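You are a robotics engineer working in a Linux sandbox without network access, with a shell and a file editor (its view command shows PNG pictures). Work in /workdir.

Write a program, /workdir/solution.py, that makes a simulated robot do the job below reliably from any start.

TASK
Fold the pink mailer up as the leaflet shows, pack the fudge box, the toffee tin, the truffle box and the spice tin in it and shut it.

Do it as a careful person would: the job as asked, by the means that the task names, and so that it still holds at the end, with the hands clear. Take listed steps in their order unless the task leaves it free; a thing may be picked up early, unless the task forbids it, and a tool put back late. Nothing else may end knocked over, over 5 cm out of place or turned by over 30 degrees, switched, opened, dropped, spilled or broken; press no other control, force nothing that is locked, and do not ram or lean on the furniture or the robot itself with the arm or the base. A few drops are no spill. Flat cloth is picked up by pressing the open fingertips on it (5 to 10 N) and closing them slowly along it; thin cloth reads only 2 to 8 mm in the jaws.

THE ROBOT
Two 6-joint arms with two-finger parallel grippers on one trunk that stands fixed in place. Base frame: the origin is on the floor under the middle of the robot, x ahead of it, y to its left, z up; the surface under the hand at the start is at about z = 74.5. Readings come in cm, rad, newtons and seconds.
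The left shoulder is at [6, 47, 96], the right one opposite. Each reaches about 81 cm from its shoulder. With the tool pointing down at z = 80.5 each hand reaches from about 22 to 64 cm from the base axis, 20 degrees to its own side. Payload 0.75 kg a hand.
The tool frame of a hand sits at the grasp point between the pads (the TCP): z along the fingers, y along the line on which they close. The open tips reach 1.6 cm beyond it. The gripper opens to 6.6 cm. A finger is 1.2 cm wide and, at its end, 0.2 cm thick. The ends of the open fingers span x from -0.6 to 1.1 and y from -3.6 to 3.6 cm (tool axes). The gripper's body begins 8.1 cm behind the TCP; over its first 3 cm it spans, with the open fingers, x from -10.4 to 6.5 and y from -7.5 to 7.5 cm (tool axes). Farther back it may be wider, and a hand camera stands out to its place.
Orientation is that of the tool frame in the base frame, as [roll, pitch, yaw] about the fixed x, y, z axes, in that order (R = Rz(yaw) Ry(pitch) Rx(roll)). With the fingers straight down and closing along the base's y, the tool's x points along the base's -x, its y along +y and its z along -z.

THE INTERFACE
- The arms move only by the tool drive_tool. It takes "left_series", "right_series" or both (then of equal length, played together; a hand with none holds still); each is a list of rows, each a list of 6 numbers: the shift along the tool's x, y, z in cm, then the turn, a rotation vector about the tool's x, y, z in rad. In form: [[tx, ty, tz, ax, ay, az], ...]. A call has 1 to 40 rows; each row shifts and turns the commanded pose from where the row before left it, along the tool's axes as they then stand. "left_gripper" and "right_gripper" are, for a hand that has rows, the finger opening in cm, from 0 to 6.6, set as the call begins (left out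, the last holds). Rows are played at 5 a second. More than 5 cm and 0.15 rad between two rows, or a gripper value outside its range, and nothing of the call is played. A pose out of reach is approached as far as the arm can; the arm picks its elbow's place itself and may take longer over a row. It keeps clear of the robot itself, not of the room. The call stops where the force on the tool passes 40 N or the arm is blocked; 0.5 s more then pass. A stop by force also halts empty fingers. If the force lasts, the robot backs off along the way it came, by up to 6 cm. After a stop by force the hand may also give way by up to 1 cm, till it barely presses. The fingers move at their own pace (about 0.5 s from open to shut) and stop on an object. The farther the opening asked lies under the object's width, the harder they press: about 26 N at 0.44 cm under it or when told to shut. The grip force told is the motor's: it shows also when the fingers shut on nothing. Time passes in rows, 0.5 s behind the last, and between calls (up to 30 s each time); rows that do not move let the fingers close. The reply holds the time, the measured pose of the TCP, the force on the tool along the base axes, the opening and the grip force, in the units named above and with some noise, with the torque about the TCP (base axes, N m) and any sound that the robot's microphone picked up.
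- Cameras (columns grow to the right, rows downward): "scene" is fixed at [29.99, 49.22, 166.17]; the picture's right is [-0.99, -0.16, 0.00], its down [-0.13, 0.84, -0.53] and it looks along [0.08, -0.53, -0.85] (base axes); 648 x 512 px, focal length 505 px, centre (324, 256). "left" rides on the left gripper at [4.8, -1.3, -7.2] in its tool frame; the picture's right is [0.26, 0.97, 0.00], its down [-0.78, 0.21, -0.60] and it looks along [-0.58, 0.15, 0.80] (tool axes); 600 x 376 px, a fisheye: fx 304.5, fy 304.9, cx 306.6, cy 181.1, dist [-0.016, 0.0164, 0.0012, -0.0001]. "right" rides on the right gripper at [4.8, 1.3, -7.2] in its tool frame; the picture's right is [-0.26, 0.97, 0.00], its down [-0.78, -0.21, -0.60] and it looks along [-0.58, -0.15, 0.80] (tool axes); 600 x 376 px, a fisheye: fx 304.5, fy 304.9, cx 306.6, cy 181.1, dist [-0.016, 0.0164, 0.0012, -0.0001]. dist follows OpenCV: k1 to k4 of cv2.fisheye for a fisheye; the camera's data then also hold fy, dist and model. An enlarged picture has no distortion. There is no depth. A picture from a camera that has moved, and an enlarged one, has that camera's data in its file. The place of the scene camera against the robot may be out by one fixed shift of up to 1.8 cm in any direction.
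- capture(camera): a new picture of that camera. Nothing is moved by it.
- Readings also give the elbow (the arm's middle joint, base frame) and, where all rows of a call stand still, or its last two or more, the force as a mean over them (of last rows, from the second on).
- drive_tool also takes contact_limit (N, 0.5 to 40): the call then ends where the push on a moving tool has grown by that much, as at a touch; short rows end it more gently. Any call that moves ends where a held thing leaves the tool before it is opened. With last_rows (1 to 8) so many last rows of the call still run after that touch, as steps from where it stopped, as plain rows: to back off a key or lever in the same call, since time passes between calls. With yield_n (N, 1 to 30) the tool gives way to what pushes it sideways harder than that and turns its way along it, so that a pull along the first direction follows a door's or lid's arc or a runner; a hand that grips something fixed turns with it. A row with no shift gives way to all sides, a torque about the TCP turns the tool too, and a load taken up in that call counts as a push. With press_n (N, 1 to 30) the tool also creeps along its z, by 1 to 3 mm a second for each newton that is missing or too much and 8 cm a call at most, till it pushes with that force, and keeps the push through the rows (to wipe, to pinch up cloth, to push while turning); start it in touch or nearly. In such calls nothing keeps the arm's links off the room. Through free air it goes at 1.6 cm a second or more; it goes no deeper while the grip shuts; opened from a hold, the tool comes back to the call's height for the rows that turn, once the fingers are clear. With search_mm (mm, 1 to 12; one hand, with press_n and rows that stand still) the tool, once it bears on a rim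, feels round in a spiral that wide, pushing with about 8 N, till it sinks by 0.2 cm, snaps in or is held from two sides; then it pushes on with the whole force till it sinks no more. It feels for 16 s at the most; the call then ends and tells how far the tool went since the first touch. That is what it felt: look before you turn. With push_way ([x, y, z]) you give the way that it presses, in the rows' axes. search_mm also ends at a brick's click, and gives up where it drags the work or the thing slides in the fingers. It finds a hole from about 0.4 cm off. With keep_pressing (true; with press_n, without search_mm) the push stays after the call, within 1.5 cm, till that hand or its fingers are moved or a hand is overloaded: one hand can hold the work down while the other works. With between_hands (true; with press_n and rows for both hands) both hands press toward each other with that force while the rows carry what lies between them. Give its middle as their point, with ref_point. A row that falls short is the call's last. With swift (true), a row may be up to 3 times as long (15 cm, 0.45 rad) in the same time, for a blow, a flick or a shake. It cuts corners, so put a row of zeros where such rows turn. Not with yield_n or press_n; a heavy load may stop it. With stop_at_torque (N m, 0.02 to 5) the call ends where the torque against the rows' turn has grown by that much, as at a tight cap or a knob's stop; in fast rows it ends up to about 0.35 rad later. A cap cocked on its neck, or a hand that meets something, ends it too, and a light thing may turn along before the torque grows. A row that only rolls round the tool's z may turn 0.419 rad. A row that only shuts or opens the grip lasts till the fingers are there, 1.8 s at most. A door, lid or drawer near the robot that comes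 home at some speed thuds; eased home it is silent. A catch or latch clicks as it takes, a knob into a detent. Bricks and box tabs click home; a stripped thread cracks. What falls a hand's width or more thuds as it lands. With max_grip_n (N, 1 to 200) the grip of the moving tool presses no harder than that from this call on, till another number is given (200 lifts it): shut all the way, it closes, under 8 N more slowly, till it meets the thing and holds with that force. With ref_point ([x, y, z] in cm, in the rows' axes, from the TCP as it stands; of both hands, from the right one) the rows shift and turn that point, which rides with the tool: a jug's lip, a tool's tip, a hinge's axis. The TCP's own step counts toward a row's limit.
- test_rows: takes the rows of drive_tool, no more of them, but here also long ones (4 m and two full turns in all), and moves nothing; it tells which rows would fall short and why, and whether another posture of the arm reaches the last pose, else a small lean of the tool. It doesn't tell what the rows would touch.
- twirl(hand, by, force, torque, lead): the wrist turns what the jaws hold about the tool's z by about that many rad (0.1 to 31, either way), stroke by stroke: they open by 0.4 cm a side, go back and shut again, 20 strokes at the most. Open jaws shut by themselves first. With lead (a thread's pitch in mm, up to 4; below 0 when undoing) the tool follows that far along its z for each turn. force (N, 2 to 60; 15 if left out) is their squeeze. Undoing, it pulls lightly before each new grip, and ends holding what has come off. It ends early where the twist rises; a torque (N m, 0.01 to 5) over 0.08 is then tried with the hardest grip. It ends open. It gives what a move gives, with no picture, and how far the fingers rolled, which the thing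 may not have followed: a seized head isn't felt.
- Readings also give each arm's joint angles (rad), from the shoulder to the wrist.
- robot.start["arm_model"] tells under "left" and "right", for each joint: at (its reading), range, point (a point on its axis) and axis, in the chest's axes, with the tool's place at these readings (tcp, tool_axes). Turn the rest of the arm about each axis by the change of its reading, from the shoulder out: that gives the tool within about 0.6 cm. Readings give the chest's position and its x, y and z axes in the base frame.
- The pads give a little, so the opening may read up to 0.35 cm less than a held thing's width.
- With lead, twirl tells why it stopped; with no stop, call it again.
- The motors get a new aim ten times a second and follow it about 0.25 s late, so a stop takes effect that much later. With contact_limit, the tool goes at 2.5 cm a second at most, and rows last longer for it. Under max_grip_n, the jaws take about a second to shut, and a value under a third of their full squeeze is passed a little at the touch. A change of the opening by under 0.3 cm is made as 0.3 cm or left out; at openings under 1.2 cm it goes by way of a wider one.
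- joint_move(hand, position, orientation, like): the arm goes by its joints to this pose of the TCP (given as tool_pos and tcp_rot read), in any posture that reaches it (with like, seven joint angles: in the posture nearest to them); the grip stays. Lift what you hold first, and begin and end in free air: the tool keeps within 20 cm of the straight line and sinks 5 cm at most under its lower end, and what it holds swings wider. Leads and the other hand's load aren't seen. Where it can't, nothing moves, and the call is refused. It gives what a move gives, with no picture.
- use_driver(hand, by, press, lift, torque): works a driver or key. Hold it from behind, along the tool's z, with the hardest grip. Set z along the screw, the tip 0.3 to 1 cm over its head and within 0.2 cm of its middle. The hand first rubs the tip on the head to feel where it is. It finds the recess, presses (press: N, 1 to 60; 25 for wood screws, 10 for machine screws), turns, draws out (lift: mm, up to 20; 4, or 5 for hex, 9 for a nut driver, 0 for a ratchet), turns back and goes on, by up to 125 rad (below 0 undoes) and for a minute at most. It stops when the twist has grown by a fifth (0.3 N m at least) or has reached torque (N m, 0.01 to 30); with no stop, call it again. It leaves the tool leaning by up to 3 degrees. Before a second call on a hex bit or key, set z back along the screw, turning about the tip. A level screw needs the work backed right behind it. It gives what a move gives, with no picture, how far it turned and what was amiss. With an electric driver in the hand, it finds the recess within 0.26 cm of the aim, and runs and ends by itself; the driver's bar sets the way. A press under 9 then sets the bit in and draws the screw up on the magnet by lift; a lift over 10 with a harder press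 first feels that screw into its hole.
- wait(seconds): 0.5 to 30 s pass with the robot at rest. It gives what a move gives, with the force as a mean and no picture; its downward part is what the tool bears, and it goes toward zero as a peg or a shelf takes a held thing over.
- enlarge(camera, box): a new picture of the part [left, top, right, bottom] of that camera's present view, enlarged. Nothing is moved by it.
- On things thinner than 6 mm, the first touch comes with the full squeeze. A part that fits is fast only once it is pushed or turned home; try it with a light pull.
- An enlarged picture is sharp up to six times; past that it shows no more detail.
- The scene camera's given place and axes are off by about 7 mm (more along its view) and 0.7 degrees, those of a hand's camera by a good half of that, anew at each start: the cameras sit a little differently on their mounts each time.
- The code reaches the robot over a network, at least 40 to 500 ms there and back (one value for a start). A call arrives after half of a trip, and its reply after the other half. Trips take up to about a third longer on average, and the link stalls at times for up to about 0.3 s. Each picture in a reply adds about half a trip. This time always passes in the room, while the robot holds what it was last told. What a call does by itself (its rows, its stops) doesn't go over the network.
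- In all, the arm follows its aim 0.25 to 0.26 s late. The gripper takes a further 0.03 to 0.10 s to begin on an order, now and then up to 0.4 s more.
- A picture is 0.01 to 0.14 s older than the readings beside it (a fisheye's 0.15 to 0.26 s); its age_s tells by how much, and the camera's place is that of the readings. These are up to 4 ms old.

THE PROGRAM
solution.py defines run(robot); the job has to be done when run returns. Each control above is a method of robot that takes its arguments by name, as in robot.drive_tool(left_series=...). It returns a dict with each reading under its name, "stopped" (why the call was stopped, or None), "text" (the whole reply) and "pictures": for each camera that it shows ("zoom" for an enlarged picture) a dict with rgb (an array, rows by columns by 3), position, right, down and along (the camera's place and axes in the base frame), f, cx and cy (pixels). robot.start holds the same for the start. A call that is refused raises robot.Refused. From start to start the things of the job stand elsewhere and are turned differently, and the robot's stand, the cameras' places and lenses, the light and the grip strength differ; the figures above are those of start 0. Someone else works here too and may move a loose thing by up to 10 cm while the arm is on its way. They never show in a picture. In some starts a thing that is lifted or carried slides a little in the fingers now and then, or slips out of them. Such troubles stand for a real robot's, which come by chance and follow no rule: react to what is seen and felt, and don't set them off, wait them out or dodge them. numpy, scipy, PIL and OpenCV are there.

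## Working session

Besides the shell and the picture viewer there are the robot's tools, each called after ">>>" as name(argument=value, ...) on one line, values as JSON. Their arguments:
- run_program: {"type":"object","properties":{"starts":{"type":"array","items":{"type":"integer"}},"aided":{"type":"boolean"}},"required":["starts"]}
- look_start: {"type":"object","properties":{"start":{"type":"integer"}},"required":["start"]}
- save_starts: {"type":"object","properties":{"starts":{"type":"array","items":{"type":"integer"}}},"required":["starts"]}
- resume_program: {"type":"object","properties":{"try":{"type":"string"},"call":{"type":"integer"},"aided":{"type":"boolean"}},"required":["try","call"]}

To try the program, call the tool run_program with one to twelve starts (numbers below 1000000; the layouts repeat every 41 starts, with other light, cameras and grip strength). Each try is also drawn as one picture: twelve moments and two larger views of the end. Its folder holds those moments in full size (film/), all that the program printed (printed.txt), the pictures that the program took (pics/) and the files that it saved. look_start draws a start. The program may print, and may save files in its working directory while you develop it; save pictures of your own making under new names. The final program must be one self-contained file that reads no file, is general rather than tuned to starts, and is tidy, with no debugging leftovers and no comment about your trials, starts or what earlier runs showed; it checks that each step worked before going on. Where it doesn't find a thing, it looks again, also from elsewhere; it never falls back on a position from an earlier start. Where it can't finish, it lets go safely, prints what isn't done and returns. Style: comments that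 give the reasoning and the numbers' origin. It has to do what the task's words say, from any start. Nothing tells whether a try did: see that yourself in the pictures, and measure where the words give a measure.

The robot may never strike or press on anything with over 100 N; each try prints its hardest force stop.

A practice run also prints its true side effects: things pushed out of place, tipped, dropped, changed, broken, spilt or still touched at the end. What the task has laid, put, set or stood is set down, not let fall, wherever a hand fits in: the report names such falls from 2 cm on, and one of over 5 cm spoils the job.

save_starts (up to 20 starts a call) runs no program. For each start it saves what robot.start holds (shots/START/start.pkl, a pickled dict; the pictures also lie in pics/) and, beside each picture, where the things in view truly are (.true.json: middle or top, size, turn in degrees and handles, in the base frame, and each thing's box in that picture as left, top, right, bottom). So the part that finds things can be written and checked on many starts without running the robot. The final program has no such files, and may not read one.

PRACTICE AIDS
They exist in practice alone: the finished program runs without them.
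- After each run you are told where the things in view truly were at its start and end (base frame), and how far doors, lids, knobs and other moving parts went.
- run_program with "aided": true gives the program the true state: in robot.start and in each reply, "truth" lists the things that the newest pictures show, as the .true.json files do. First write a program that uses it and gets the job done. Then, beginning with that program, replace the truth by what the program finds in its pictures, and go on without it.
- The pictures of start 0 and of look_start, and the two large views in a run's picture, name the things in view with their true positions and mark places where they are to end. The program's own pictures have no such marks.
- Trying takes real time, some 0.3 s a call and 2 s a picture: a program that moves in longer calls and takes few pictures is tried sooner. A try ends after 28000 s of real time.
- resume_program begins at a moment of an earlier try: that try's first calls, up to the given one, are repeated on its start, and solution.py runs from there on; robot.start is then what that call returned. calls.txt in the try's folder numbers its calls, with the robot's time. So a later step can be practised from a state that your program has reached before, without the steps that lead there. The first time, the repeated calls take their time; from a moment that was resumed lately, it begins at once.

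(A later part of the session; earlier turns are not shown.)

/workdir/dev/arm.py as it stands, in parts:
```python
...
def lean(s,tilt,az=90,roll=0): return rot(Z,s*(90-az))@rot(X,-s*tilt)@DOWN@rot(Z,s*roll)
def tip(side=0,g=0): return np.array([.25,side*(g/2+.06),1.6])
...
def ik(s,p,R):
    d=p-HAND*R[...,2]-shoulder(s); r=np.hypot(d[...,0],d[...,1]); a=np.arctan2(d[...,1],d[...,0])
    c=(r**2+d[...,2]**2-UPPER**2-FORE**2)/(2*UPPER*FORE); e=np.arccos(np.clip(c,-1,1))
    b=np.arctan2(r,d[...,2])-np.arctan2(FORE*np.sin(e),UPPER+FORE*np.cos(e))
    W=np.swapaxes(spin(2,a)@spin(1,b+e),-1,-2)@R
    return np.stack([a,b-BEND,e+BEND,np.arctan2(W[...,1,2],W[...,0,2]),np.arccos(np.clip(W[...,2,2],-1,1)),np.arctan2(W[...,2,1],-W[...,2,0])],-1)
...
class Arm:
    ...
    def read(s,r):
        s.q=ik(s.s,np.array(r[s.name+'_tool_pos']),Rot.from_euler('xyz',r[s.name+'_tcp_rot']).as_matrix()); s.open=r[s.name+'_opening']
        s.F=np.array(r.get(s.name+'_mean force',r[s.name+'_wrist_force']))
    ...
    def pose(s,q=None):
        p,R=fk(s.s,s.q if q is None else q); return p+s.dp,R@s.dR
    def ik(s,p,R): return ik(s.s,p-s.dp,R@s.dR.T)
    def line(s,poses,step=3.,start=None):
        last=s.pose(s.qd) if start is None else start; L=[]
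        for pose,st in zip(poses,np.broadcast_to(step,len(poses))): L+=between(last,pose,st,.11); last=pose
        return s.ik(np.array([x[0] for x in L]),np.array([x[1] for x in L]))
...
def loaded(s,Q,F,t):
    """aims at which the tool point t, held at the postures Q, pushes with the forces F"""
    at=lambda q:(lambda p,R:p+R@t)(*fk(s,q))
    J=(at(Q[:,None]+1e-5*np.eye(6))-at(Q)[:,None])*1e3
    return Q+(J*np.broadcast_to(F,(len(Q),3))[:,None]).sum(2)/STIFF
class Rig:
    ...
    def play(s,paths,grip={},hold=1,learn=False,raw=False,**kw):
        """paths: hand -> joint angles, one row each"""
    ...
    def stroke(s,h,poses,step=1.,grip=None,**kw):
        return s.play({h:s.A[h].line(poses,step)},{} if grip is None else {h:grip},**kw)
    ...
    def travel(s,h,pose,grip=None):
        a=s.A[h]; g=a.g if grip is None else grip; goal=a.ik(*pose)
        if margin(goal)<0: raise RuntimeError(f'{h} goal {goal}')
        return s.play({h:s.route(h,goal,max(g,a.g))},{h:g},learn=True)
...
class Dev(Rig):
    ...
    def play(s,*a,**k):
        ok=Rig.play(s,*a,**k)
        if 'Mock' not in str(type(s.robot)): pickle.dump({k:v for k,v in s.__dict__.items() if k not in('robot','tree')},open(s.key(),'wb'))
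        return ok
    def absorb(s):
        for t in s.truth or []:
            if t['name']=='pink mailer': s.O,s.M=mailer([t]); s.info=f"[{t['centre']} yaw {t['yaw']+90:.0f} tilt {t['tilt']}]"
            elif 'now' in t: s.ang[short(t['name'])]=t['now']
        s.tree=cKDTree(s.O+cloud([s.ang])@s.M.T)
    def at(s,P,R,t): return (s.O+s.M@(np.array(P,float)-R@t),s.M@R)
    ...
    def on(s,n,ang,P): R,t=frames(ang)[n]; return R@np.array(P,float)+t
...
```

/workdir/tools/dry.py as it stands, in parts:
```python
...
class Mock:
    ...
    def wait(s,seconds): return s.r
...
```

>>> resume_program(try="021_start5", call=24, aided=true)

```text
start 5: the program ran to its end; ended at 68 s after 44 calls; force stops 2, the hardest at 52 N; side effects: gift is still touched; picture: runs/029_start5/film.png
truly, at the start (base frame, cm): pink mailer middle [33.4, -2.4, 74.6], turned -93.0 degrees; fudge box middle [41.5, 40.4, 76.3], turned 143.0 degrees; pink mailer inside top [33.8, -2.4, 74.8], turned -93.0 degrees; toffee tin middle [35.6, 33.6, 76.3], turned 132.0 degrees; truffle box middle [34.4, -45.9, 76.3], turned 6.0 degrees; spice tin middle [34.0, -36.9, 76.3], turned -5.0 degrees; pink mailer left outer wall middle [34.2, 9.8, 74.6], turned to -0.0 degrees (shut 90.0, open 0.0); pink mailer left wall top middle [34.4, 13.1, 74.6], turned to 0.0 degrees (shut 90.0, open 0.0); pink mailer left inner wall middle [34.6, 16.2, 74.6], turned to 0.0 degrees (shut 90.0, open 0.0); pink mailer left front ear middle [25.7, 9.6, 74.6], turned to -0.0 degrees (shut 90.0, open 0.0); pink mailer left back ear middle [42.5, 8.6, 74.6], turned to 0.0 degrees (shut 90.0, open 0.0); pink mailer right inner wall middle [32.3, -21.0, 74.6], turned to 0.0 degrees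 (shut 90.0, open 0.0); pink mailer right wall top middle [32.5, -17.8, 74.6], turned to 0.0 degrees (shut 90.0, open 0.0); pink mailer front wall middle [24.9, -1.9, 74.6], turned to 0.0 degrees (shut 90.0, open 0.0); pink mailer back wall middle [42.0, -2.9, 74.6], turned to -0.0 degrees (shut 90.0, open 0.0); pink mailer right outer wall middle [32.7, -14.6, 74.6], turned to -0.0 degrees (shut 90.0, open 0.0)
truly, at the end (base frame, cm): pink mailer middle [32.7, -2.8, 74.6], turned -88.0 degrees; fudge box middle [41.5, 40.4, 76.3], turned 143.0 degrees; pink mailer inside top [33.1, -2.8, 74.8], turned -88.0 degrees; toffee tin middle [35.6, 33.6, 76.3], turned 132.0 degrees; truffle box middle [34.4, -45.9, 76.3], turned 6.0 degrees; spice tin middle [34.0, -36.9, 76.3], turned -5.0 degrees; pink mailer right outer wall middle [33.2, -15.1, 74.7], turned to 0.0 degrees (shut 90.0, open 0.0); pink mailer right front ear middle [24.7, -14.6, 74.7], turned to 0.0 degrees (shut 90.0, open 0.0); pink mailer left inner wall middle [32.1, 15.8, 74.7], turned to -0.0 degrees (shut 90.0, open 0.0); pink mailer left wall top middle [32.2, 12.7, 74.7], turned to -0.0 degrees (shut 90.0, open 0.0); pink mailer right wall top middle [33.3, -18.3, 74.7], turned to -0.0 degrees (shut 90.0, open 0.0); pink mailer front wall middle [24.2, -3.1, 74.7], turned to 0.1 degrees (shut 90.0, open 0.0); pink mailer left outer wall middle [32.3, 9.4, 74.7], turned to 0.0 degrees (shut 90.0, open 0.0); pink mailer right back ear middle [40.8, -14.0, 76.5], turned to 0.0 degrees (shut 90.0, open 0.0); pink mailer right inner wall middle [33.4, -21.5, 74.7], turned to -0.0 degrees (shut 90.0, open 0.0); pink mailer left back ear middle [40.0, 8.9, 76.5], turned to 0.0 degrees (shut 90.0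, open 0.0)
truly, parts that move: pink mailer left outer wall turns from 90 (shut) to 0 (open) degrees: -0 at the start, -0 to 0.1 on the way, 0 at the end; pink mailer left wall top turns from 90 (shut) to 0 (open) degrees: 0 at the start, 0 to 0.1 on the way, -0 at the end; pink mailer left inner wall turns from 90 (shut) to 0 (open) degrees: 0 at the start, 0 to 0.1 on the way, -0 at the end; pink mailer left front ear turns from 90 (shut) to 0 (open) degrees: -0 at the start, -0 to -0 on the way, 0 at the end; pink mailer left back ear turns from 90 (shut) to 0 (open) degrees: 0 at the start, 0 to 0 on the way, 0 at the end; pink mailer right inner wall turns from 90 (shut) to 0 (open) degrees: 0 at the start, 0 to 0 on the way, -0 at the end; pink mailer right wall top turns from 90 (shut) to 0 (open) degrees: 0 at the start, 0 to 0 on the way, -0 at the end; pink mailer front wall turns from 90 (shut) to 0 (open) degrees: 0 at the start, 0 to 0.1 on the way, 0.1 at the end
52] [2. 0. 5.] [[32.8, -2.1, 74.6] yaw 0 tilt 0] LWG=0.3?
down [ -3. -21.  -3. -18.   5.   5.] 24 43.3 [ 0.34 22.44  0.41] [-1.  2.  7.] [[32.8, -2.1, 74.6] yaw 0 tilt 0] LWG=0.3?
down [ -4. -28.  -5. -12.   4.  -6.] 24 44.6 [ 0.33 22.46  0.41] [-0.  3. 12.] [[32.8, -2.1, 74.6] yaw 0 tilt 0] LWG=0.3?
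down [ -3. -35.  -4. -13.   5.  -4.] 24 45.8 [ 0.33 22.47  0.4 ] [-5.  4. 16.] [[32.8, -2.1, 74.6] yaw 0 tilt 0] LWG=0.3?
in [ 28. -34.  -4. -17.   6.   3.] 24 47.5 [ 0.34 22.47  0.39] [ 4. 15. 21.] [[32.8, -2.1, 74.6] yaw 0 tilt 0] LWG=0.3?
   NOTE 49.4 ['stopped in row 3 (left hand): the force on the tool passed its limit at 46 N (the readings are from after the stop); the commanded pose is now the measured one']
in [0. 0. 0. 0. 0. 0.] 0 49.4 [ 0.31 22.45  0.37] [-3.  0.  1.] [[32.8, -2.1, 74.6] yaw 0 tilt 0] LWG=0.3?
   NOTE 51.0 ['stopped in row 3 (left hand): the force on the tool passed its limit at 52 N (the readings are from after the stop); the commanded pose is now the measured one']
in [0. 0. 0. 0. 0. 0.] 1 51.0 [ 0.32 22.42  0.38] [-2.  0.  1.] [[32.8, -2.1, 74.6] yaw 0 tilt 0] LWG=0.3?
up [ 52. -32.  -3.   0. -17.  21.] -0 52.4 [-0.21 21.85  0.41] [ 8. 22. 24.] [[32.8, -2.1, 74.6] yaw 0 tilt 0] LWG=0.3?
up [ 34. -20.  -5.  -6. -17.  20.] -0 53.8 [-0.7  21.24  0.39] [10. 12. 12.] [[32.8, -2.1, 74.6] yaw 0 tilt 0] LWG=0.3?
up [ 11. -10.  -3.  -6.  -8.  13.] 1 55.2 [-1.66 20.58  0.39] [1. 4. 5.] [[32.8, -2.5, 74.6] yaw 1 tilt 0] LWG=0.3?
up [ 4.  1. -4.  1. -4.  3.] -0 56.6 [-2.02 20.32  0.4 ] [ 1. -0.  1.] [[32.7, -2.7, 74.6] yaw 2 tilt 0] LWG=0.3?
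up [ 5. 12. -3. -8. -2.  7.] 2 58.0 [-2.1  20.23  0.41] [ 6. -2. -3.] [[32.8, -2.8, 74.7] yaw 2 tilt 0] LWG=0.3?
up [ 4. 21. -3. -2. -2.  4.] 0 59.4 [-2.2 20.2  0.4] [ 4. -1. -6.] [[32.7, -2.8, 74.7] yaw 2 tilt 0] LWG=0.3?
up [  0.  21.  -2. -14.  -5.  11.] -1 60.8 [-2.13 19.89  0.77] [ 8. -4. -7.] [[32.7, -2.8, 74.6] yaw 2 tilt 0] LWG=0.3?
up [ 0. 23. -3.  2. -5. -2.] -0 62.2 [-2.14 19.86  1.02] [ 4. -1. -8.] [[32.7, -2.8, 74.6] yaw 2 tilt 0] LWG=0.3?
up [ 1. 25. -1. -7. -3.  7.] -0 63.6 [-1.88 19.58  1.72] [ 5. -1. -7.] [[32.7, -2.8, 74.6] yaw 2 tilt 0] LWG=0.3?
up [  1.  24.   0. -17.  -5.  15.] -0 65.0 [-1.51 19.25  2.54] [ 7. -4. -7.] [[32.7, -2.8, 74.6] yaw 2 tilt 0] LWG=0.3?
up [ 3. 23. -1. -1. -2.  3.] 1 66.4 [-1.39 19.1   3.26] [ 4. -2. -8.] [[32.7, -2.8, 74.6] yaw 2 tilt 0] LWG=0.3?
up [ 3. 23. -2. -3. -1.  1.] -0 67.9 [-1.1  18.79  4.1 ] [ 7. -3. -7.] [[32.7, -2.8, 74.6] yaw 2 tilt 0] LWG=0.3?
```

```bash
cd /workdir; cat > solution.py <<'EOF'
import sys; sys.path.insert(0,'/workdir/dev')
from arm import *
def run(robot):
    b=Dev(robot); at=b.at; L,Rt=b.A['left'],b.A['right']; t=tip(1,6.6); b.ang['BW']=0; b.ang['LID']=0; b.digits=1; b.ang['LWG']=0
    def look(tag): b.look(f"{tag} {((L.q-L.qc)*1e3).astype(int)} {Rt.F[2]:.0f} {L.open}",'left',tip(1,L.open),P=(0,17,1),rad=6,keep=True)
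    Rl=lean(1,15,90,0); C=np.array([0,21.4,0]); E=np.eye(6)
    S=C+[.3,.6,0]
    b.travel('left',at(S+4*Z,Rl,t)); b.stroke('left',[at(S+1*Z,Rl,t)],1)
    q=L.qc.copy(); b.play({'left':q+np.outer(np.linspace(.01,.04,4),E[1])},raw=True); look('down')
    q=L.q+.016*E[1]; b.play({'left':q[None]},raw=True); look('light')
    for g in (5,3.5):
        b.play({'left':q[None]},{'left':g},raw=True); look('in')
    for i in range(9):
        d=-(.01 if i<6 else .02)*E[1]-.002*E[0]; b.play({'left':q+np.outer([.5,1],d)},raw=True,hold=0); q=q+d; look('up')
EOF
tools/py tools/dry.py t34.6 | tail -1
```

```text
dry ok 56.4
```

>>> resume_program(try="021_start5", call=24, aided=true)

```text
start 5: the program ran to its end; ended at 60 s after 29 calls; force stops 0; side effects: gift is still touched; gift left inner is still touched; picture: runs/030_start5/film.png
truly, at the start (base frame, cm): pink mailer middle [33.4, -2.4, 74.6], turned -93.0 degrees; fudge box middle [41.5, 40.4, 76.3], turned 143.0 degrees; pink mailer inside top [33.8, -2.4, 74.8], turned -93.0 degrees; toffee tin middle [35.6, 33.6, 76.3], turned 132.0 degrees; truffle box middle [34.4, -45.9, 76.3], turned 6.0 degrees; spice tin middle [34.0, -36.9, 76.3], turned -5.0 degrees; pink mailer left outer wall middle [34.2, 9.8, 74.6], turned to -0.0 degrees (shut 90.0, open 0.0); pink mailer left wall top middle [34.4, 13.1, 74.6], turned to 0.0 degrees (shut 90.0, open 0.0); pink mailer left inner wall middle [34.6, 16.2, 74.6], turned to 0.0 degrees (shut 90.0, open 0.0); pink mailer left front ear middle [25.7, 9.6, 74.6], turned to -0.0 degrees (shut 90.0, open 0.0); pink mailer left back ear middle [42.5, 8.6, 74.6], turned to 0.0 degrees (shut 90.0, open 0.0); pink mailer right inner wall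 middle [32.3, -21.0, 74.6], turned to 0.0 degrees (shut 90.0, open 0.0); pink mailer right wall top middle [32.5, -17.8, 74.6], turned to 0.0 degrees (shut 90.0, open 0.0); pink mailer front wall middle [24.9, -1.9, 74.6], turned to 0.0 degrees (shut 90.0, open 0.0); pink mailer back wall middle [42.0, -2.9, 74.6], turned to -0.0 degrees (shut 90.0, open 0.0); pink mailer right outer wall middle [32.7, -14.6, 74.6], turned to -0.0 degrees (shut 90.0, open 0.0)
truly, at the end (base frame, cm): pink mailer middle [33.2, -2.5, 74.6], turned -93.0 degrees; fudge box middle [41.5, 40.4, 76.3], turned 143.0 degrees; pink mailer inside top [33.6, -2.5, 74.8], turned -93.0 degrees; toffee tin middle [35.6, 33.6, 76.3], turned 132.0 degrees; truffle box middle [34.4, -45.9, 76.3], turned 6.0 degrees; spice tin middle [34.0, -36.9, 76.3], turned -5.0 degrees; pink mailer left inner wall middle [34.1, 15.6, 76.5], turned to 20.6 degrees (shut 90.0, open 0.0); pink mailer right outer wall middle [32.6, -14.7, 74.7], turned to 0.0 degrees (shut 90.0, open 0.0); pink mailer right front ear middle [24.2, -13.6, 74.7], turned to 0.0 degrees (shut 90.0, open 0.0); pink mailer left wall top middle [33.9, 13.0, 74.7], turned to 14.4 degrees (shut 90.0, open 0.0); pink mailer right wall top middle [32.5, -17.9, 74.7], turned to -0.0 degrees (shut 90.0, open 0.0); pink mailer left outer wall middle [33.8, 9.8, 74.6], turned to -0.0 degrees (shut 90.0, open 0.0); pink mailer front wall middle [24.7, -2.1, 74.7], turned to 0.1 degrees (shut 90.0, open 0.0); pink mailer right inner wall middle [32.3, -21.1, 74.7], turned to -0.0 degrees (shut 90.0, open 0.0); pink mailer right back ear middle [40.3, -14.3, 76.5], turned to 0.0 degrees (shut 90.0, open 0.0); pink mailer left back ear middle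 [41.4, 8.6, 76.5], turned to 0.0 degrees (shut 90.0, open 0.0)
truly, parts that move: pink mailer left outer wall turns from 90 (shut) to 0 (open) degrees: -0 at the start, -0 to -0 on the way, -0 at the end; pink mailer left wall top turns from 90 (shut) to 0 (open) degrees: 0 at the start, 0 to 14.4 on the way, 14.4 at the end; pink mailer left inner wall turns from 90 (shut) to 0 (open) degrees: 0 at the start, 0 to 20.6 on the way, 20.6 at the end; pink mailer left front ear turns from 90 (shut) to 0 (open) degrees: -0 at the start, -0 to -0 on the way, 0 at the end; pink mailer left back ear turns from 90 (shut) to 0 (open) degrees: 0 at the start, 0 to 0 on the way, 0 at the end; pink mailer right inner wall turns from 90 (shut) to 0 (open) degrees: 0 at the start, 0 to 0 on the way, -0 at the end; pink mailer right wall top turns from 90 (shut) to 0 (open) degrees: 0 at the start, 0 to 0 on the way, -0 at the end; pink mailer front wall turns from 90 (shut) to 0 (open) degrees: 0 at the start, 0 to 0.1 on the way, 0.1 at the end
down [ -1 -32  -5  -7   3   5] 22 6.55 42.3 [-0.34 22.46  0.04] [-5.  3. 15.] [[32.8, -2.1, 74.6] yaw 0 tilt 0] 
light [  1 -15  -1  -5   2   4] 24 6.61 43.7 [-0.34 22.46  0.03] [-2.  3.  6.] [[32.8, -2.1, 74.6] yaw 0 tilt 0] 
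in [  2 -14  -1 -10   5   6] 25 4.99 45.4 [-0.39 21.66  0.24] [-4.  3.  4.] [[32.8, -2.1, 74.6] yaw 0 tilt 0] 
in [ 10 -11  -1   0   6   4] 26 3.62 47.0 [-0.21 21.4   0.23] [1. 5. 3.] [[32.9, -2.2, 74.6] yaw -1 tilt 0] LWT=0.4 LIW=0.5
up [10  0  0  5  5  1] 26 3.6 48.4 [-0.25 21.42  0.2 ] [ 2.  4. -1.] [[32.9, -2.2, 74.6] yaw -1 tilt 0] LWT=0.3 LIW=0.5
up [10  8  0  3  5  2] 25 3.68 49.8 [-0.29 21.41  0.19] [ 2.  5. -1.] [[32.9, -2.2, 74.6] yaw -1 tilt 0] LWT=0.3 LIW=0.5
up [12 17  0  7  9 -6] 26 3.62 51.3 [-0.38 21.42  0.23] [ 3.  6. -4.] [[32.9, -2.3, 74.6] yaw -1 tilt 0] LWT=0.3 LIW=0.5
up [13 27  0  9  8 -6] 25 3.68 52.7 [-0.37 21.42  0.23] [ 7.  5. -7.] [[32.9, -2.3, 74.6] yaw -1 tilt 0] LWT=0.3 LIW=0.5
up [15 32  0  4 12  0] 26 3.68 54.1 [-0.39 21.34  0.43] [ 4.  6. -9.] [[32.9, -2.3, 74.6] yaw -1 tilt 0] LWT=1.0 LIW=1.2
up [17 33  0  8 11  0] 28 3.74 55.5 [-0.24 21.29  0.75] [ 7.  5. -7.] [[33.0, -2.3, 74.6] yaw -1 tilt 0] LWT=2.6 LIW=3.1
up [21 29  3  4 10  7] 29 3.74 56.9 [ 0.13 21.04  1.65] [ 5.  7. -5.] [[33.1, -2.4, 74.6] yaw -2 tilt 0] LWT=6.9 LIW=8.1
up [20 24  2  2 14 12] 28 3.71 58.3 [ 0.38 20.61  2.65] [ 4.  7. -2.] [[33.2, -2.5, 74.6] yaw -3 tilt 0] LWT=11.7 LIW=13.3
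up [16 23  2  0 11  4] 28 3.62 59.7 [ 0.5  20.09  3.5 ] [ 1.  7. -4.] [[33.2, -2.5, 74.6] yaw -3 tilt 0] LWT=14.4 LIW=20.5
```

```bash
cd /workdir
cat > solution.py <<'EOF'
import sys; sys.path.insert(0,'/workdir/dev')
from arm import *
def run(robot):
    b=Dev(robot); at=b.at; L,Rt=b.A['left'],b.A['right']; t=tip(0,0); b.ang['BW']=43; b.ang['LID']=9; b.truth=None; b.absorb()
    def look(tag): b.look(tag,'left',t,P=(8,0,8),rad=5,keep=True)
    Rl=lean(1,45,75,0); A=lambda bw,lid=0:{'BW':bw,'LID':lid}
    P=lambda bw,lid,u,w,v=5.5:b.on('LID',A(bw,lid),(u,v,w))
    b.travel('left',at(P(43,9,17,3),lean(1,30,110,0),t),grip=0)
    b.stroke('left',[at(P(a,l,17,.4),lean(1,30,110,0),t) for a,l in((43,9),(30,3),(15,0))],1.5); look('down')
    b.stroke('left',[at(P(a,l,17,.4),lean(1,30,110,0),t) for a,l in((30,3),(43,9),(55,15))],1.5); look('back')
    Rs=lambda th:rot(Y,-min(.6*th+7,58))@lean(1,62,90,0)
    Rs=lambda th:lean(1,62,100,0)
    b.travel('left',at(P(38,9,21.5,-4.5,16),Rs(0),t)); b.stroke('left',[at(P(38,9,21.5,-4,5.5),Rs(0),t)],2)
    b.stroke('left',[at(P(a,l,21,-.5),Rs(0),t) for a,l in((43,12),(55,22),(70,24),(85,24),(100,22))],3); look('up')
    p,R=Rt.pose(); b.stroke('right',[(p+[0,-2,2],R),(p+[0,-14,4],R),(p+[0,-20,12],R)],3)
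    Rd=lean(1,50,100,0)
    for a,l,u in((115,15,17),(130,8,13),(145,0,11),(160,0,10.3),(172,0,10.3),(180,0,10.3)):
        b.stroke('left',[at(P(a,l,u,-.3),Rd,t)],1.5); look(a)
    b.stroke('left',[at(P(a,0,10.3,-.3),Rd,t) for a in (160,140,120,100,80,70)],1.5); look('back')
    p,R=L.pose(); b.stroke('left',[(p+[2,12,3],R)],3); look('off'); robot.wait(seconds=5); b.look('later')
EOF
tools/py tools/dry.py t34.6 | tail -3
```

```text
off 67.8 [ 9.99 17.35  7.48] [ 8. -7. -7.] [[32.8, -2.1, 74.6] yaw 0 tilt 0] BW=43? LID=22
later 67.8 [[32.8, -2.1, 74.6] yaw 0 tilt 0] BW=43? LID=22
dry ok 67.8
```

>>> resume_program(try="021_start5", call=24, aided=true)

```text
start 5: the program ran to its end; ended at 76 s after 29 calls; force stops 0; side effects: none; picture: runs/031_start5/film.png
truly, at the start (base frame, cm): pink mailer middle [33.4, -2.4, 74.6], turned -93.0 degrees; fudge box middle [41.5, 40.4, 76.3], turned 143.0 degrees; pink mailer inside top [33.8, -2.4, 74.8], turned -93.0 degrees; toffee tin middle [35.6, 33.6, 76.3], turned 132.0 degrees; truffle box middle [34.4, -45.9, 76.3], turned 6.0 degrees; spice tin middle [34.0, -36.9, 76.3], turned -5.0 degrees; pink mailer left outer wall middle [34.2, 9.8, 74.6], turned to -0.0 degrees (shut 90.0, open 0.0); pink mailer left wall top middle [34.4, 13.1, 74.6], turned to 0.0 degrees (shut 90.0, open 0.0); pink mailer left inner wall middle [34.6, 16.2, 74.6], turned to 0.0 degrees (shut 90.0, open 0.0); pink mailer left front ear middle [25.7, 9.6, 74.6], turned to -0.0 degrees (shut 90.0, open 0.0); pink mailer left back ear middle [42.5, 8.6, 74.6], turned to 0.0 degrees (shut 90.0, open 0.0); pink mailer right inner wall middle [32.3, -21.0, 74.6], turned to 0.0 degrees (shut 90.0, open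 0.0); pink mailer right wall top middle [32.5, -17.8, 74.6], turned to 0.0 degrees (shut 90.0, open 0.0); pink mailer front wall middle [24.9, -1.9, 74.6], turned to 0.0 degrees (shut 90.0, open 0.0); pink mailer back wall middle [42.0, -2.9, 74.6], turned to -0.0 degrees (shut 90.0, open 0.0); pink mailer right outer wall middle [32.7, -14.6, 74.6], turned to -0.0 degrees (shut 90.0, open 0.0)
truly, at the end (base frame, cm): pink mailer middle [33.2, -3.0, 74.7], turned -94.0 degrees; fudge box middle [41.5, 40.4, 76.3], turned 143.0 degrees; pink mailer inside top [33.6, -3.0, 74.8], turned -94.0 degrees; toffee tin middle [35.6, 33.6, 76.3], turned 132.0 degrees; truffle box middle [34.4, -45.9, 76.3], turned 6.0 degrees; spice tin middle [34.0, -36.9, 76.3], turned -5.0 degrees; pink mailer left back ear middle [42.0, 8.0, 75.8], turned to 0.0 degrees (shut 90.0, open 0.0); pink mailer left inner wall middle [34.3, 15.7, 74.7], turned to -0.0 degrees (shut 90.0, open 0.0); pink mailer left wall top middle [34.1, 12.5, 74.7], turned to -0.0 degrees (shut 90.0, open 0.0); pink mailer left lid wing middle [49.4, 6.4, 80.1], turned to 0.3 degrees (shut 90.0, open 0.0); pink mailer left outer wall middle [33.9, 9.3, 74.7], turned to 0.0 degrees (shut 90.0, open 0.0); pink mailer right inner wall middle [32.0, -21.6, 74.7], turned to -0.0 degrees (shut 90.0, open 0.0); second sweets board middle [34.2, -41.4, 74.9], turned 2.0 degrees; pink mailer right wall top middle [32.2, -18.4, 74.7], turned to -0.0 degrees (shut 90.0, open 0.0); pink mailer left front ear middle [25.5, 9.0, 74.7], turned to 0.0 degrees (shut 90.0, open 0.0); pink mailer right outer wall middle [32.4, -15.2, 74.7], turned to 0.0 degrees (shut 90.0, open 0.0)
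truly, parts that move: pink mailer left outer wall turns from 90 (shut) to 0 (open) degrees: -0 at the start, -0 to -0 on the way, 0 at the end; pink mailer left wall top turns from 90 (shut) to 0 (open) degrees: 0 at the start, 0 to 0 on the way, -0 at the end; pink mailer left inner wall turns from 90 (shut) to 0 (open) degrees: 0 at the start, 0 to 0 on the way, -0 at the end; pink mailer left front ear turns from 90 (shut) to 0 (open) degrees: -0 at the start, -0 to -0 on the way, 0 at the end; pink mailer left back ear turns from 90 (shut) to 0 (open) degrees: 0 at the start, 0 to 0 on the way, 0 at the end; pink mailer right inner wall turns from 90 (shut) to 0 (open) degrees: 0 at the start, 0 to 0 on the way, -0 at the end; pink mailer right wall top turns from 90 (shut) to 0 (open) degrees: 0 at the start, 0 to 0 on the way, -0 at the end; pink mailer front wall turns from 90 (shut) to 0 (open) degrees: 0 at the start, 0 to 0.1 on the way, 0.1 at the end
down 41.0 [16.34  5.41  3.36] [-20.  13.   4.] [[32.8, -2.1, 74.6] yaw 0 tilt 0] BW=12 LID=7
back 43.8 [10.6   5.73  9.96] [ 17. -14.  -3.] [[32.8, -2.1, 74.6] yaw 0 tilt 0] BW=23 LID=7
up 51.4 [ 0.28  5.63 14.61] [11. -8. -7.] [[33.4, -2.5, 74.6] yaw -4 tilt 0] BW=23 LID=7?
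115 56.3 [ 0.23  5.54 10.23] [-8.  9.  4.] [[33.2, -3.0, 74.7] yaw -4 tilt 0] BW=24 LID=7?
130 58.2 [1.2  5.28 6.12] [-7.  7.  5.] [[33.2, -3.0, 74.7] yaw -4 tilt 0] BW=24 LID=9
145 59.8 [1.6  5.25 3.74] [-8.  8.  6.] [[33.2, -3.0, 74.7] yaw -4 tilt 0] BW=24 LID=9
160 61.2 [1.61 5.25 2.34] [-7.  8.  6.] [[33.2, -3.0, 74.7] yaw -4 tilt 0] BW=24 LID=9
172 62.7 [1.15 5.52 1.22] [ 0. -0.  3.] [[33.2, -3.0, 74.7] yaw -4 tilt 0] BW=24 LID=9
180 64.0 [1.17 5.44 0.87] [-9.  8.  9.] [[33.2, -3.0, 74.6] yaw -4 tilt 0] BW=24 LID=9
back 67.5 [7.67 5.37 4.59] [-11.   8.   5.] [[33.2, -3.0, 74.7] yaw -4 tilt 0] BW=24 LID=9
off 69.7 [ 9.57 17.51  7.84] [13. -6. -8.] [[33.2, -3.0, 74.7] yaw -4 tilt 0] BW=24? LID=9?
later 69.7 [[33.2, -3.0, 74.7] yaw -4 tilt 0] BW=24? LID=9?
```

```bash
cd /workdir; python3 - <<'EOF'
s=open('solution.py').read().split('\n')
s=[l for l in s if "lean(1,30,110,0)" not in l]
s='\n'.join(s).replace("b.travel('left',at(P(38,9,21.5,-4.5,16),Rs(0),t))","b.travel('left',at(P(38,9,21.5,-4.5,16),Rs(0),t),grip=0)")
open('solution.py','w').write(s)
EOF
tools/py tools/dry.py t34.6 | tail -1
```

```text
dry ok 59.4
```

>>> resume_program(try="021_start5", call=24, aided=true)

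```text
start 5: the program ran to its end; ended at 68 s after 24 calls; force stops 0; side effects: none; picture: runs/032_start5/film.png
truly, at the start (base frame, cm): pink mailer middle [33.4, -2.4, 74.6], turned -93.0 degrees; fudge box middle [41.5, 40.4, 76.3], turned 143.0 degrees; pink mailer inside top [33.8, -2.4, 74.8], turned -93.0 degrees; toffee tin middle [35.6, 33.6, 76.3], turned 132.0 degrees; truffle box middle [34.4, -45.9, 76.3], turned 6.0 degrees; spice tin middle [34.0, -36.9, 76.3], turned -5.0 degrees; pink mailer left outer wall middle [34.2, 9.8, 74.6], turned to -0.0 degrees (shut 90.0, open 0.0); pink mailer left wall top middle [34.4, 13.1, 74.6], turned to 0.0 degrees (shut 90.0, open 0.0); pink mailer left inner wall middle [34.6, 16.2, 74.6], turned to 0.0 degrees (shut 90.0, open 0.0); pink mailer left front ear middle [25.7, 9.6, 74.6], turned to -0.0 degrees (shut 90.0, open 0.0); pink mailer left back ear middle [42.5, 8.6, 74.6], turned to 0.0 degrees (shut 90.0, open 0.0); pink mailer right inner wall middle [32.3, -21.0, 74.6], turned to 0.0 degrees (shut 90.0, open 0.0); pink mailer right wall top middle [32.5, -17.8, 74.6], turned to 0.0 degrees (shut 90.0, open 0.0); pink mailer front wall middle [24.9, -1.9, 74.6], turned to 0.0 degrees (shut 90.0, open 0.0); pink mailer back wall middle [42.0, -2.9, 74.6], turned to -0.0 degrees (shut 90.0, open 0.0); pink mailer right outer wall middle [32.7, -14.6, 74.6], turned to -0.0 degrees (shut 90.0, open 0.0)
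truly, at the end (base frame, cm): pink mailer middle [23.3, -8.0, 74.6], turned -69.0 degrees; fudge box middle [41.5, 40.4, 76.3], turned 143.0 degrees; pink mailer inside top [23.6, -7.8, 74.8], turned -69.0 degrees; toffee tin middle [35.6, 33.6, 76.3], turned 132.0 degrees; truffle box middle [34.4, -45.9, 76.3], turned 6.0 degrees; spice tin middle [34.0, -36.9, 76.3], turned -5.0 degrees; pink mailer right inner wall middle [29.8, -25.4, 74.7], turned to -0.0 degrees (shut 90.0, open 0.0); pink mailer left lid wing middle [31.8, 6.2, 83.2], turned to 1.4 degrees (shut 90.0, open 0.0); pink mailer right wall top middle [28.7, -22.5, 74.7], turned to -0.0 degrees (shut 90.0, open 0.0); pink mailer right outer wall middle [27.6, -19.4, 74.7], turned to 0.0 degrees (shut 90.0, open 0.0); second sweets board middle [34.2, -41.4, 74.9], turned 2.0 degrees; pink mailer right back ear middle [34.5, -16.0, 76.5], turned to 0.0 degrees (shut 90.0, open 0.0); pink mailer right front ear middle [19.4, -21.7, 74.6], turned to 0.5 degrees (shut 90.0, open 0.0); pink mailer right lid wing middle [39.1, -13.1, 83.2], turned to -0.0 degrees (shut 90.0, open 0.0); pink mailer tuck flap middle [39.3, -1.9, 89.9], turned to 1.4 degrees (shut 90.0, open 0.0); pink mailer left back ear middle [26.5, 5.5, 76.5], turned to 0.0 degrees (shut 90.0, open 0.0)
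truly, parts that move: pink mailer left outer wall turns from 90 (shut) to 0 (open) degrees: -0 at the start, -0 to 0.3 on the way, 0.3 at the end; pink mailer left wall top turns from 90 (shut) to 0 (open) degrees: 0 at the start, 0 to 0 on the way, 0 at the end; pink mailer left inner wall turns from 90 (shut) to 0 (open) degrees: 0 at the start, 0 to 0 on the way, 0 at the end; pink mailer left front ear turns from 90 (shut) to 0 (open) degrees: -0 at the start, -0 to -0 on the way, -0 at the end; pink mailer left back ear turns from 90 (shut) to 0 (open) degrees: 0 at the start, 0 to 0 on the way, 0 at the end; pink mailer right inner wall turns from 90 (shut) to 0 (open) degrees: 0 at the start, 0 to 0 on the way, -0 at the end; pink mailer right wall top turns from 90 (shut) to 0 (open) degrees: 0 at the start, 0 to 0 on the way, -0 at the end; pink mailer front wall turns from 90 (shut) to 0 (open) degrees: 0 at the start, 0 to 0.1 on the way, 0.1 at the end
up 43.0 [ 0.17  5.67 14.7 ] [11. -8. -6.] [[32.8, -2.1, 74.6] yaw 0 tilt 0] BW=43? LID=18
115 48.0 [ 0.06  5.43 10.51] [-4.  8.  6.] [[23.8, -5.4, 74.7] yaw 28 tilt 0] BW=60 LID=14
130 49.8 [2.43 5.45 7.52] [-3.  8. 12.] [[23.5, -6.7, 74.7] yaw 25 tilt 0] BW=38 LID=27 TF=4
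145 51.5 [1.77 5.62 3.95] [-7.  8.  6.] [[23.1, -7.7, 74.6] yaw 22 tilt 0] BW=44 LID=16
160 52.9 [1.79 5.2  3.02] [-6.  9.  9.] [[23.0, -7.9, 74.7] yaw 22 tilt 0] BW=43 LID=15
172 54.3 [1.91 5.2  2.53] [ 9. -1. 10.] [[23.0, -7.9, 74.7] yaw 22 tilt 0] BW=33 LID=28 LWG=2
180 55.7 [1.95 5.25 1.9 ] [-1.  8. 13.] [[23.0, -8.0, 74.7] yaw 22 tilt 0] BW=24 LID=40 LWG=4
back 59.1 [7.6  5.38 4.6 ] [-12.   7.   5.] [[23.3, -8.0, 74.6] yaw 21 tilt 0] BW=41 LID=17
off 61.3 [ 9.36 17.26  7.61] [11. -6. -8.] [[23.3, -8.0, 74.6] yaw 21 tilt 0] BW=41? LID=17?
later 61.3 [[23.3, -8.0, 74.6] yaw 21 tilt 0] BW=41? LID=17?
```

```bash
cd /workdir; cat >> dev/arm.py <<'EOF'
    def press(s,spots,F=16):
        """spots: hand -> (point on the card in the mailer's frame, tool axes)"""
        t=tip()
        for h,(P,R) in spots.items(): s.travel(h,s.at(np.array(P)+2.5*Z,R,t),grip=0)
        Q={h:s.A[h].line([s.at(P,R,t)],.8) for h,(P,R) in spots.items()}
        s.play({h:np.r_[q,loaded(s.A[h].s,q[-1:],-F*Z*.5,t),loaded(s.A[h].s,q[-1:],-F*Z,t)] for h,q in Q.items()})
        s.play({h:loaded(s.A[h].s,s.A[h].q[None],-F*Z,t) for h in Q},hold=0)
    def rise(s,*hands,by=3):
        s.play({h:s.A[h].ik(s.A[h].pose()[0]+np.outer([0,by/2,by],Z),s.A[h].pose()[1]) for h in hands},hold=0)
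EOF
cat > solution.py <<'EOF'
import sys; sys.path.insert(0,'/workdir/dev')
from arm import *
def run(robot):
    b=Dev(robot); at=b.at; L,Rt=b.A['left'],b.A['right']; t=tip(0,0); b.ang['BW']=43; b.ang['LID']=9; b.truth=None; b.absorb()
    def look(tag,keep=True,P=(6,0,6)): b.look(f'{tag} R{Rt.F.round()}','left',t,P=P,rad=6,keep=keep)
    b.rise('right')
    b.press({'left':((2,17.5,.3),DOWN),'right':((2,-17.5,.3),DOWN)},10); look('pressed',False)
    Q={}
    for h,a in b.A.items():
        p,R=a.pose(); Q[h]=loaded(a.s,a.ik(p+np.outer(np.linspace(0,1,6),[3.5,0,0]),R),-10*Z,t)
    b.play(Q); look('dragged',False); b.rise('left','right')
    b.press({'right':((2,-17.5,.3),lean(-1,30,100,0))},18); look('held',False)
    A=lambda bw,lid=0:{'BW':bw,'LID':lid}
    P=lambda bw,lid,u,w,v=5.5:b.on('LID',A(bw,lid),(u,v,w))
    Rs=lean(1,62,100,0)
    b.travel('left',at(P(38,9,21.5,-4.5,16),Rs,t),grip=0); b.stroke('left',[at(P(38,9,21.5,-4,5.5),Rs,t)],2)
    b.stroke('left',[at(P(a,l,21,-.5),Rs,t) for a,l in((43,12),(55,22),(70,24),(85,24),(100,22))],3); look('up')
    Rd=lean(1,40,100,0)
    for a,l,u in((115,20,19),(130,15,16),(145,5,12),(160,0,10.3),(172,0,10.3),(180,0,10.3)):
        b.stroke('left',[at(P(a,l,u,-.3,3),Rd,t)],1.5); look(a)
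    b.stroke('left',[at(P(a,0,10.3,-.3),Rd,t) for a in (160,140,120,100,80,70)],1.5); look('back')
    p,R=L.pose(); b.stroke('left',[(p+[2,12,3],R)],3); look('off'); robot.wait(seconds=5); b.look('later',P=(5,0,4),rad=6)
EOF
tools/py tools/dry.py t34.6 | tail -3
```

```text
off R[ 0.  1. 24.] 79.8 [ 9.57 17.56  7.3 ] [ 8. -7. -7.] [[32.8, -2.1, 74.6] yaw 0 tilt 0] BW=43? LID=22
later 79.8 [[32.8, -2.1, 74.6] yaw 0 tilt 0] BW=43? LID=22
dry ok 79.8
```

>>> resume_program(try="021_start5", call=24, aided=true)

```text
start 5: the program ran to its end; ended at 87 s after 36 calls; force stops 0; side effects: gift right inner is still touched; picture: runs/033_start5/film.png
truly, at the start (base frame, cm): pink mailer middle [33.4, -2.4, 74.6], turned -93.0 degrees; fudge box middle [41.5, 40.4, 76.3], turned 143.0 degrees; pink mailer inside top [33.8, -2.4, 74.8], turned -93.0 degrees; toffee tin middle [35.6, 33.6, 76.3], turned 132.0 degrees; truffle box middle [34.4, -45.9, 76.3], turned 6.0 degrees; spice tin middle [34.0, -36.9, 76.3], turned -5.0 degrees; pink mailer left outer wall middle [34.2, 9.8, 74.6], turned to -0.0 degrees (shut 90.0, open 0.0); pink mailer left wall top middle [34.4, 13.1, 74.6], turned to 0.0 degrees (shut 90.0, open 0.0); pink mailer left inner wall middle [34.6, 16.2, 74.6], turned to 0.0 degrees (shut 90.0, open 0.0); pink mailer left front ear middle [25.7, 9.6, 74.6], turned to -0.0 degrees (shut 90.0, open 0.0); pink mailer left back ear middle [42.5, 8.6, 74.6], turned to 0.0 degrees (shut 90.0, open 0.0); pink mailer right inner wall middle [32.3, -21.0, 74.6], turned to 0.0 degrees (shut 90.0, open 0.0); pink mailer right wall top middle [32.5, -17.8, 74.6], turned to 0.0 degrees (shut 90.0, open 0.0); pink mailer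 front wall middle [24.9, -1.9, 74.6], turned to 0.0 degrees (shut 90.0, open 0.0); pink mailer back wall middle [42.0, -2.9, 74.6], turned to -0.0 degrees (shut 90.0, open 0.0); pink mailer right outer wall middle [32.7, -14.6, 74.6], turned to -0.0 degrees (shut 90.0, open 0.0)
truly, at the end (base frame, cm): pink mailer middle [35.3, -2.3, 74.7], turned -90.0 degrees; fudge box middle [41.5, 40.4, 76.3], turned 143.0 degrees; pink mailer inside top [35.7, -2.3, 74.8], turned -90.0 degrees; toffee tin middle [35.6, 33.6, 76.3], turned 132.0 degrees; truffle box middle [34.4, -45.9, 76.3], turned 6.0 degrees; spice tin middle [34.0, -36.9, 76.3], turned -5.0 degrees; pink mailer right inner wall middle [35.2, -21.0, 74.6], turned to 0.2 degrees (shut 90.0, open 0.0); pink mailer right wall top middle [35.2, -17.8, 74.6], turned to -0.2 degrees (shut 90.0, open 0.0); pink mailer right outer wall middle [35.3, -14.5, 74.7], turned to -0.0 degrees (shut 90.0, open 0.0); pink mailer right back ear middle [41.6, -13.8, 77.4], turned to -10.1 degrees (shut 90.0, open 0.0); pink mailer left lid wing middle [40.8, 8.0, 86.0], turned to 1.5 degrees (shut 90.0, open 0.0); pink mailer left back ear middle [41.7, 9.1, 77.4], turned to -10.1 degrees (shut 90.0, open 0.0); pink mailer right front ear middle [26.8, -13.7, 74.7], turned to 0.4 degrees (shut 90.0, open 0.0); pink mailer left inner wall middle [35.4, 16.4, 74.7], turned to 0.1 degrees (shut 90.0, open 0.0); pink mailer right lid wing middle [40.8, -12.6, 86.0], turned to -0.0 degrees (shut 90.0, open 0.0); pink mailer left wall top middle [35.4, 13.2, 74.7], turned to -0.1 degrees (shut 90.0, open 0.0)
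truly, parts that move: pink mailer left outer wall turns from 90 (shut) to 0 (open) degrees: -0 at the start, -0 to 0.1 on the way, 0.1 at the end; pink mailer left wall top turns from 90 (shut) to 0 (open) degrees: 0 at the start, -0.1 to 0 on the way, -0.1 at the end; pink mailer left inner wall turns from 90 (shut) to 0 (open) degrees: 0 at the start, 0 to 0.2 on the way, 0.1 at the end; pink mailer left front ear turns from 90 (shut) to 0 (open) degrees: -0 at the start, -0 to -0 on the way, 0 at the end; pink mailer left back ear turns from 90 (shut) to 0 (open) degrees: 0 at the start, -25 to 0 on the way, -10.1 at the end; pink mailer right inner wall turns from 90 (shut) to 0 (open) degrees: 0 at the start, 0 to 0.3 on the way, 0.2 at the end; pink mailer right wall top turns from 90 (shut) to 0 (open) degrees: 0 at the start, -0.2 to 0 on the way, -0.2 at the end; pink mailer front wall turns from 90 (shut) to 0 (open) degrees: 0 at the start, 0 to 0.1 on the way, 0.1 at the end
pressed R[11. 10. -1.] 47.2 [ 1.91 17.72  0.29] [ 10. -14.  -0.] [[32.7, -2.1, 74.7] yaw 0 tilt 0] BW=43? LID=9?
dragged R[-16. -10.  20.] 49.6 [ 1.98 17.71  0.29] [-17.  10.  20.] [[35.3, -2.2, 74.7] yaw 0 tilt 0] BW=43? LID=9?
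held R[ 7.  5. 13.] 56.5 [ 1.89 17.37  3.81] [ 2. -1. -7.] [[35.4, -2.2, 74.7] yaw 0 tilt 0] BW=43? LID=9?
up R[ 8.  5. 16.] 65.2 [ 0.14  5.66 14.62] [12. -7. -5.] [[35.3, -2.2, 74.7] yaw 0 tilt 0] BW=43? LID=18
115 R[ 8.  6. 15.] 67.2 [-1.62  3.05 11.38] [-8. 11.  3.] [[35.3, -2.2, 74.7] yaw 0 tilt 0] BW=115 LID=18
130 R[ 8.  5. 15.] 69.0 [-1.38  3.04  7.81] [ 3. -2.  6.] [[35.3, -2.2, 74.7] yaw 0 tilt 0] BW=128 LID=18
145 R[ 8.  4. 15.] 70.8 [0.74 2.64 5.03] [-10.   8.  10.] [[35.3, -2.3, 74.7] yaw 0 tilt 0] BW=137 LID=17 LBE=-3 RBE=-3
160 R[ 6.  3. 16.] 72.4 [1.67 2.32 4.13] [-15.  15.  20.] [[35.3, -2.3, 74.6] yaw 0 tilt 0] BW=141 LID=12 LBE=-8 RBE=-8
172 R[ 8.  3. 15.] 73.8 [1.46 2.25 3.81] [ 0.  5. 26.] [[35.3, -2.3, 74.6] yaw 0 tilt 0] BW=145 LID=12 LBE=-17 RBE=-17
180 R[ 6.  3. 16.] 75.2 [1.34 2.23 3.6 ] [-5. 10. 28.] [[35.3, -2.3, 74.6] yaw 0 tilt 0] BW=148 LID=12 LBE=-25 RBE=-25
back R[ 6.  4. 17.] 78.7 [7.65 5.56 4.58] [-13.   9.   3.] [[35.3, -2.3, 74.7] yaw 0 tilt 0] BW=100 LID=12 LBE=-10 RBE=-10
off R[ 4.  2. 16.] 80.9 [ 9.42 17.58  7.69] [13. -6. -6.] [[35.3, -2.3, 74.7] yaw 0 tilt 0] BW=100? LID=12? LBE=-10 RBE=-10
later 80.9 [[35.3, -2.3, 74.7] yaw 0 tilt 0] BW=100? LID=12? LBE=-10 RBE=-10
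```

```bash
cd /workdir
python3 - <<'EOF'
import json,glob
for k in (0,3,5,11):
    tr={}
    for f in glob.glob(f'/workdir/shots/{k}/pics/*.true.json'):
        d=json.load(open(f))
        for t in (d if isinstance(d,list) else d['things']): tr[t['name']]=t
    print(k,[(n,t.get('centre'),t.get('size'),t.get('yaw'),t.get('tilt')) for n,t in tr.items() if not n.startswith('pink mailer ') and 'tin' not in n and 'box' not in n])
EOF
sed -n 1,12p runs/033_start5/calls.txt >/dev/null
```

```text
0 [('pink mailer', [33.8, -8.0, 74.6], [18.6, 11.3, 0.3], -91.0, 0)]
3 [('pink mailer', [35.2, 2.4, 74.6], [18.6, 11.3, 0.3], -105.0, 0)]
5 [('pink mailer', [33.4, -2.4, 74.6], [18.6, 11.3, 0.3], -93.0, 0)]
11 [('pink mailer', [29.0, -7.1, 74.6], [18.6, 11.3, 0.3], -82.0, 0)]
```

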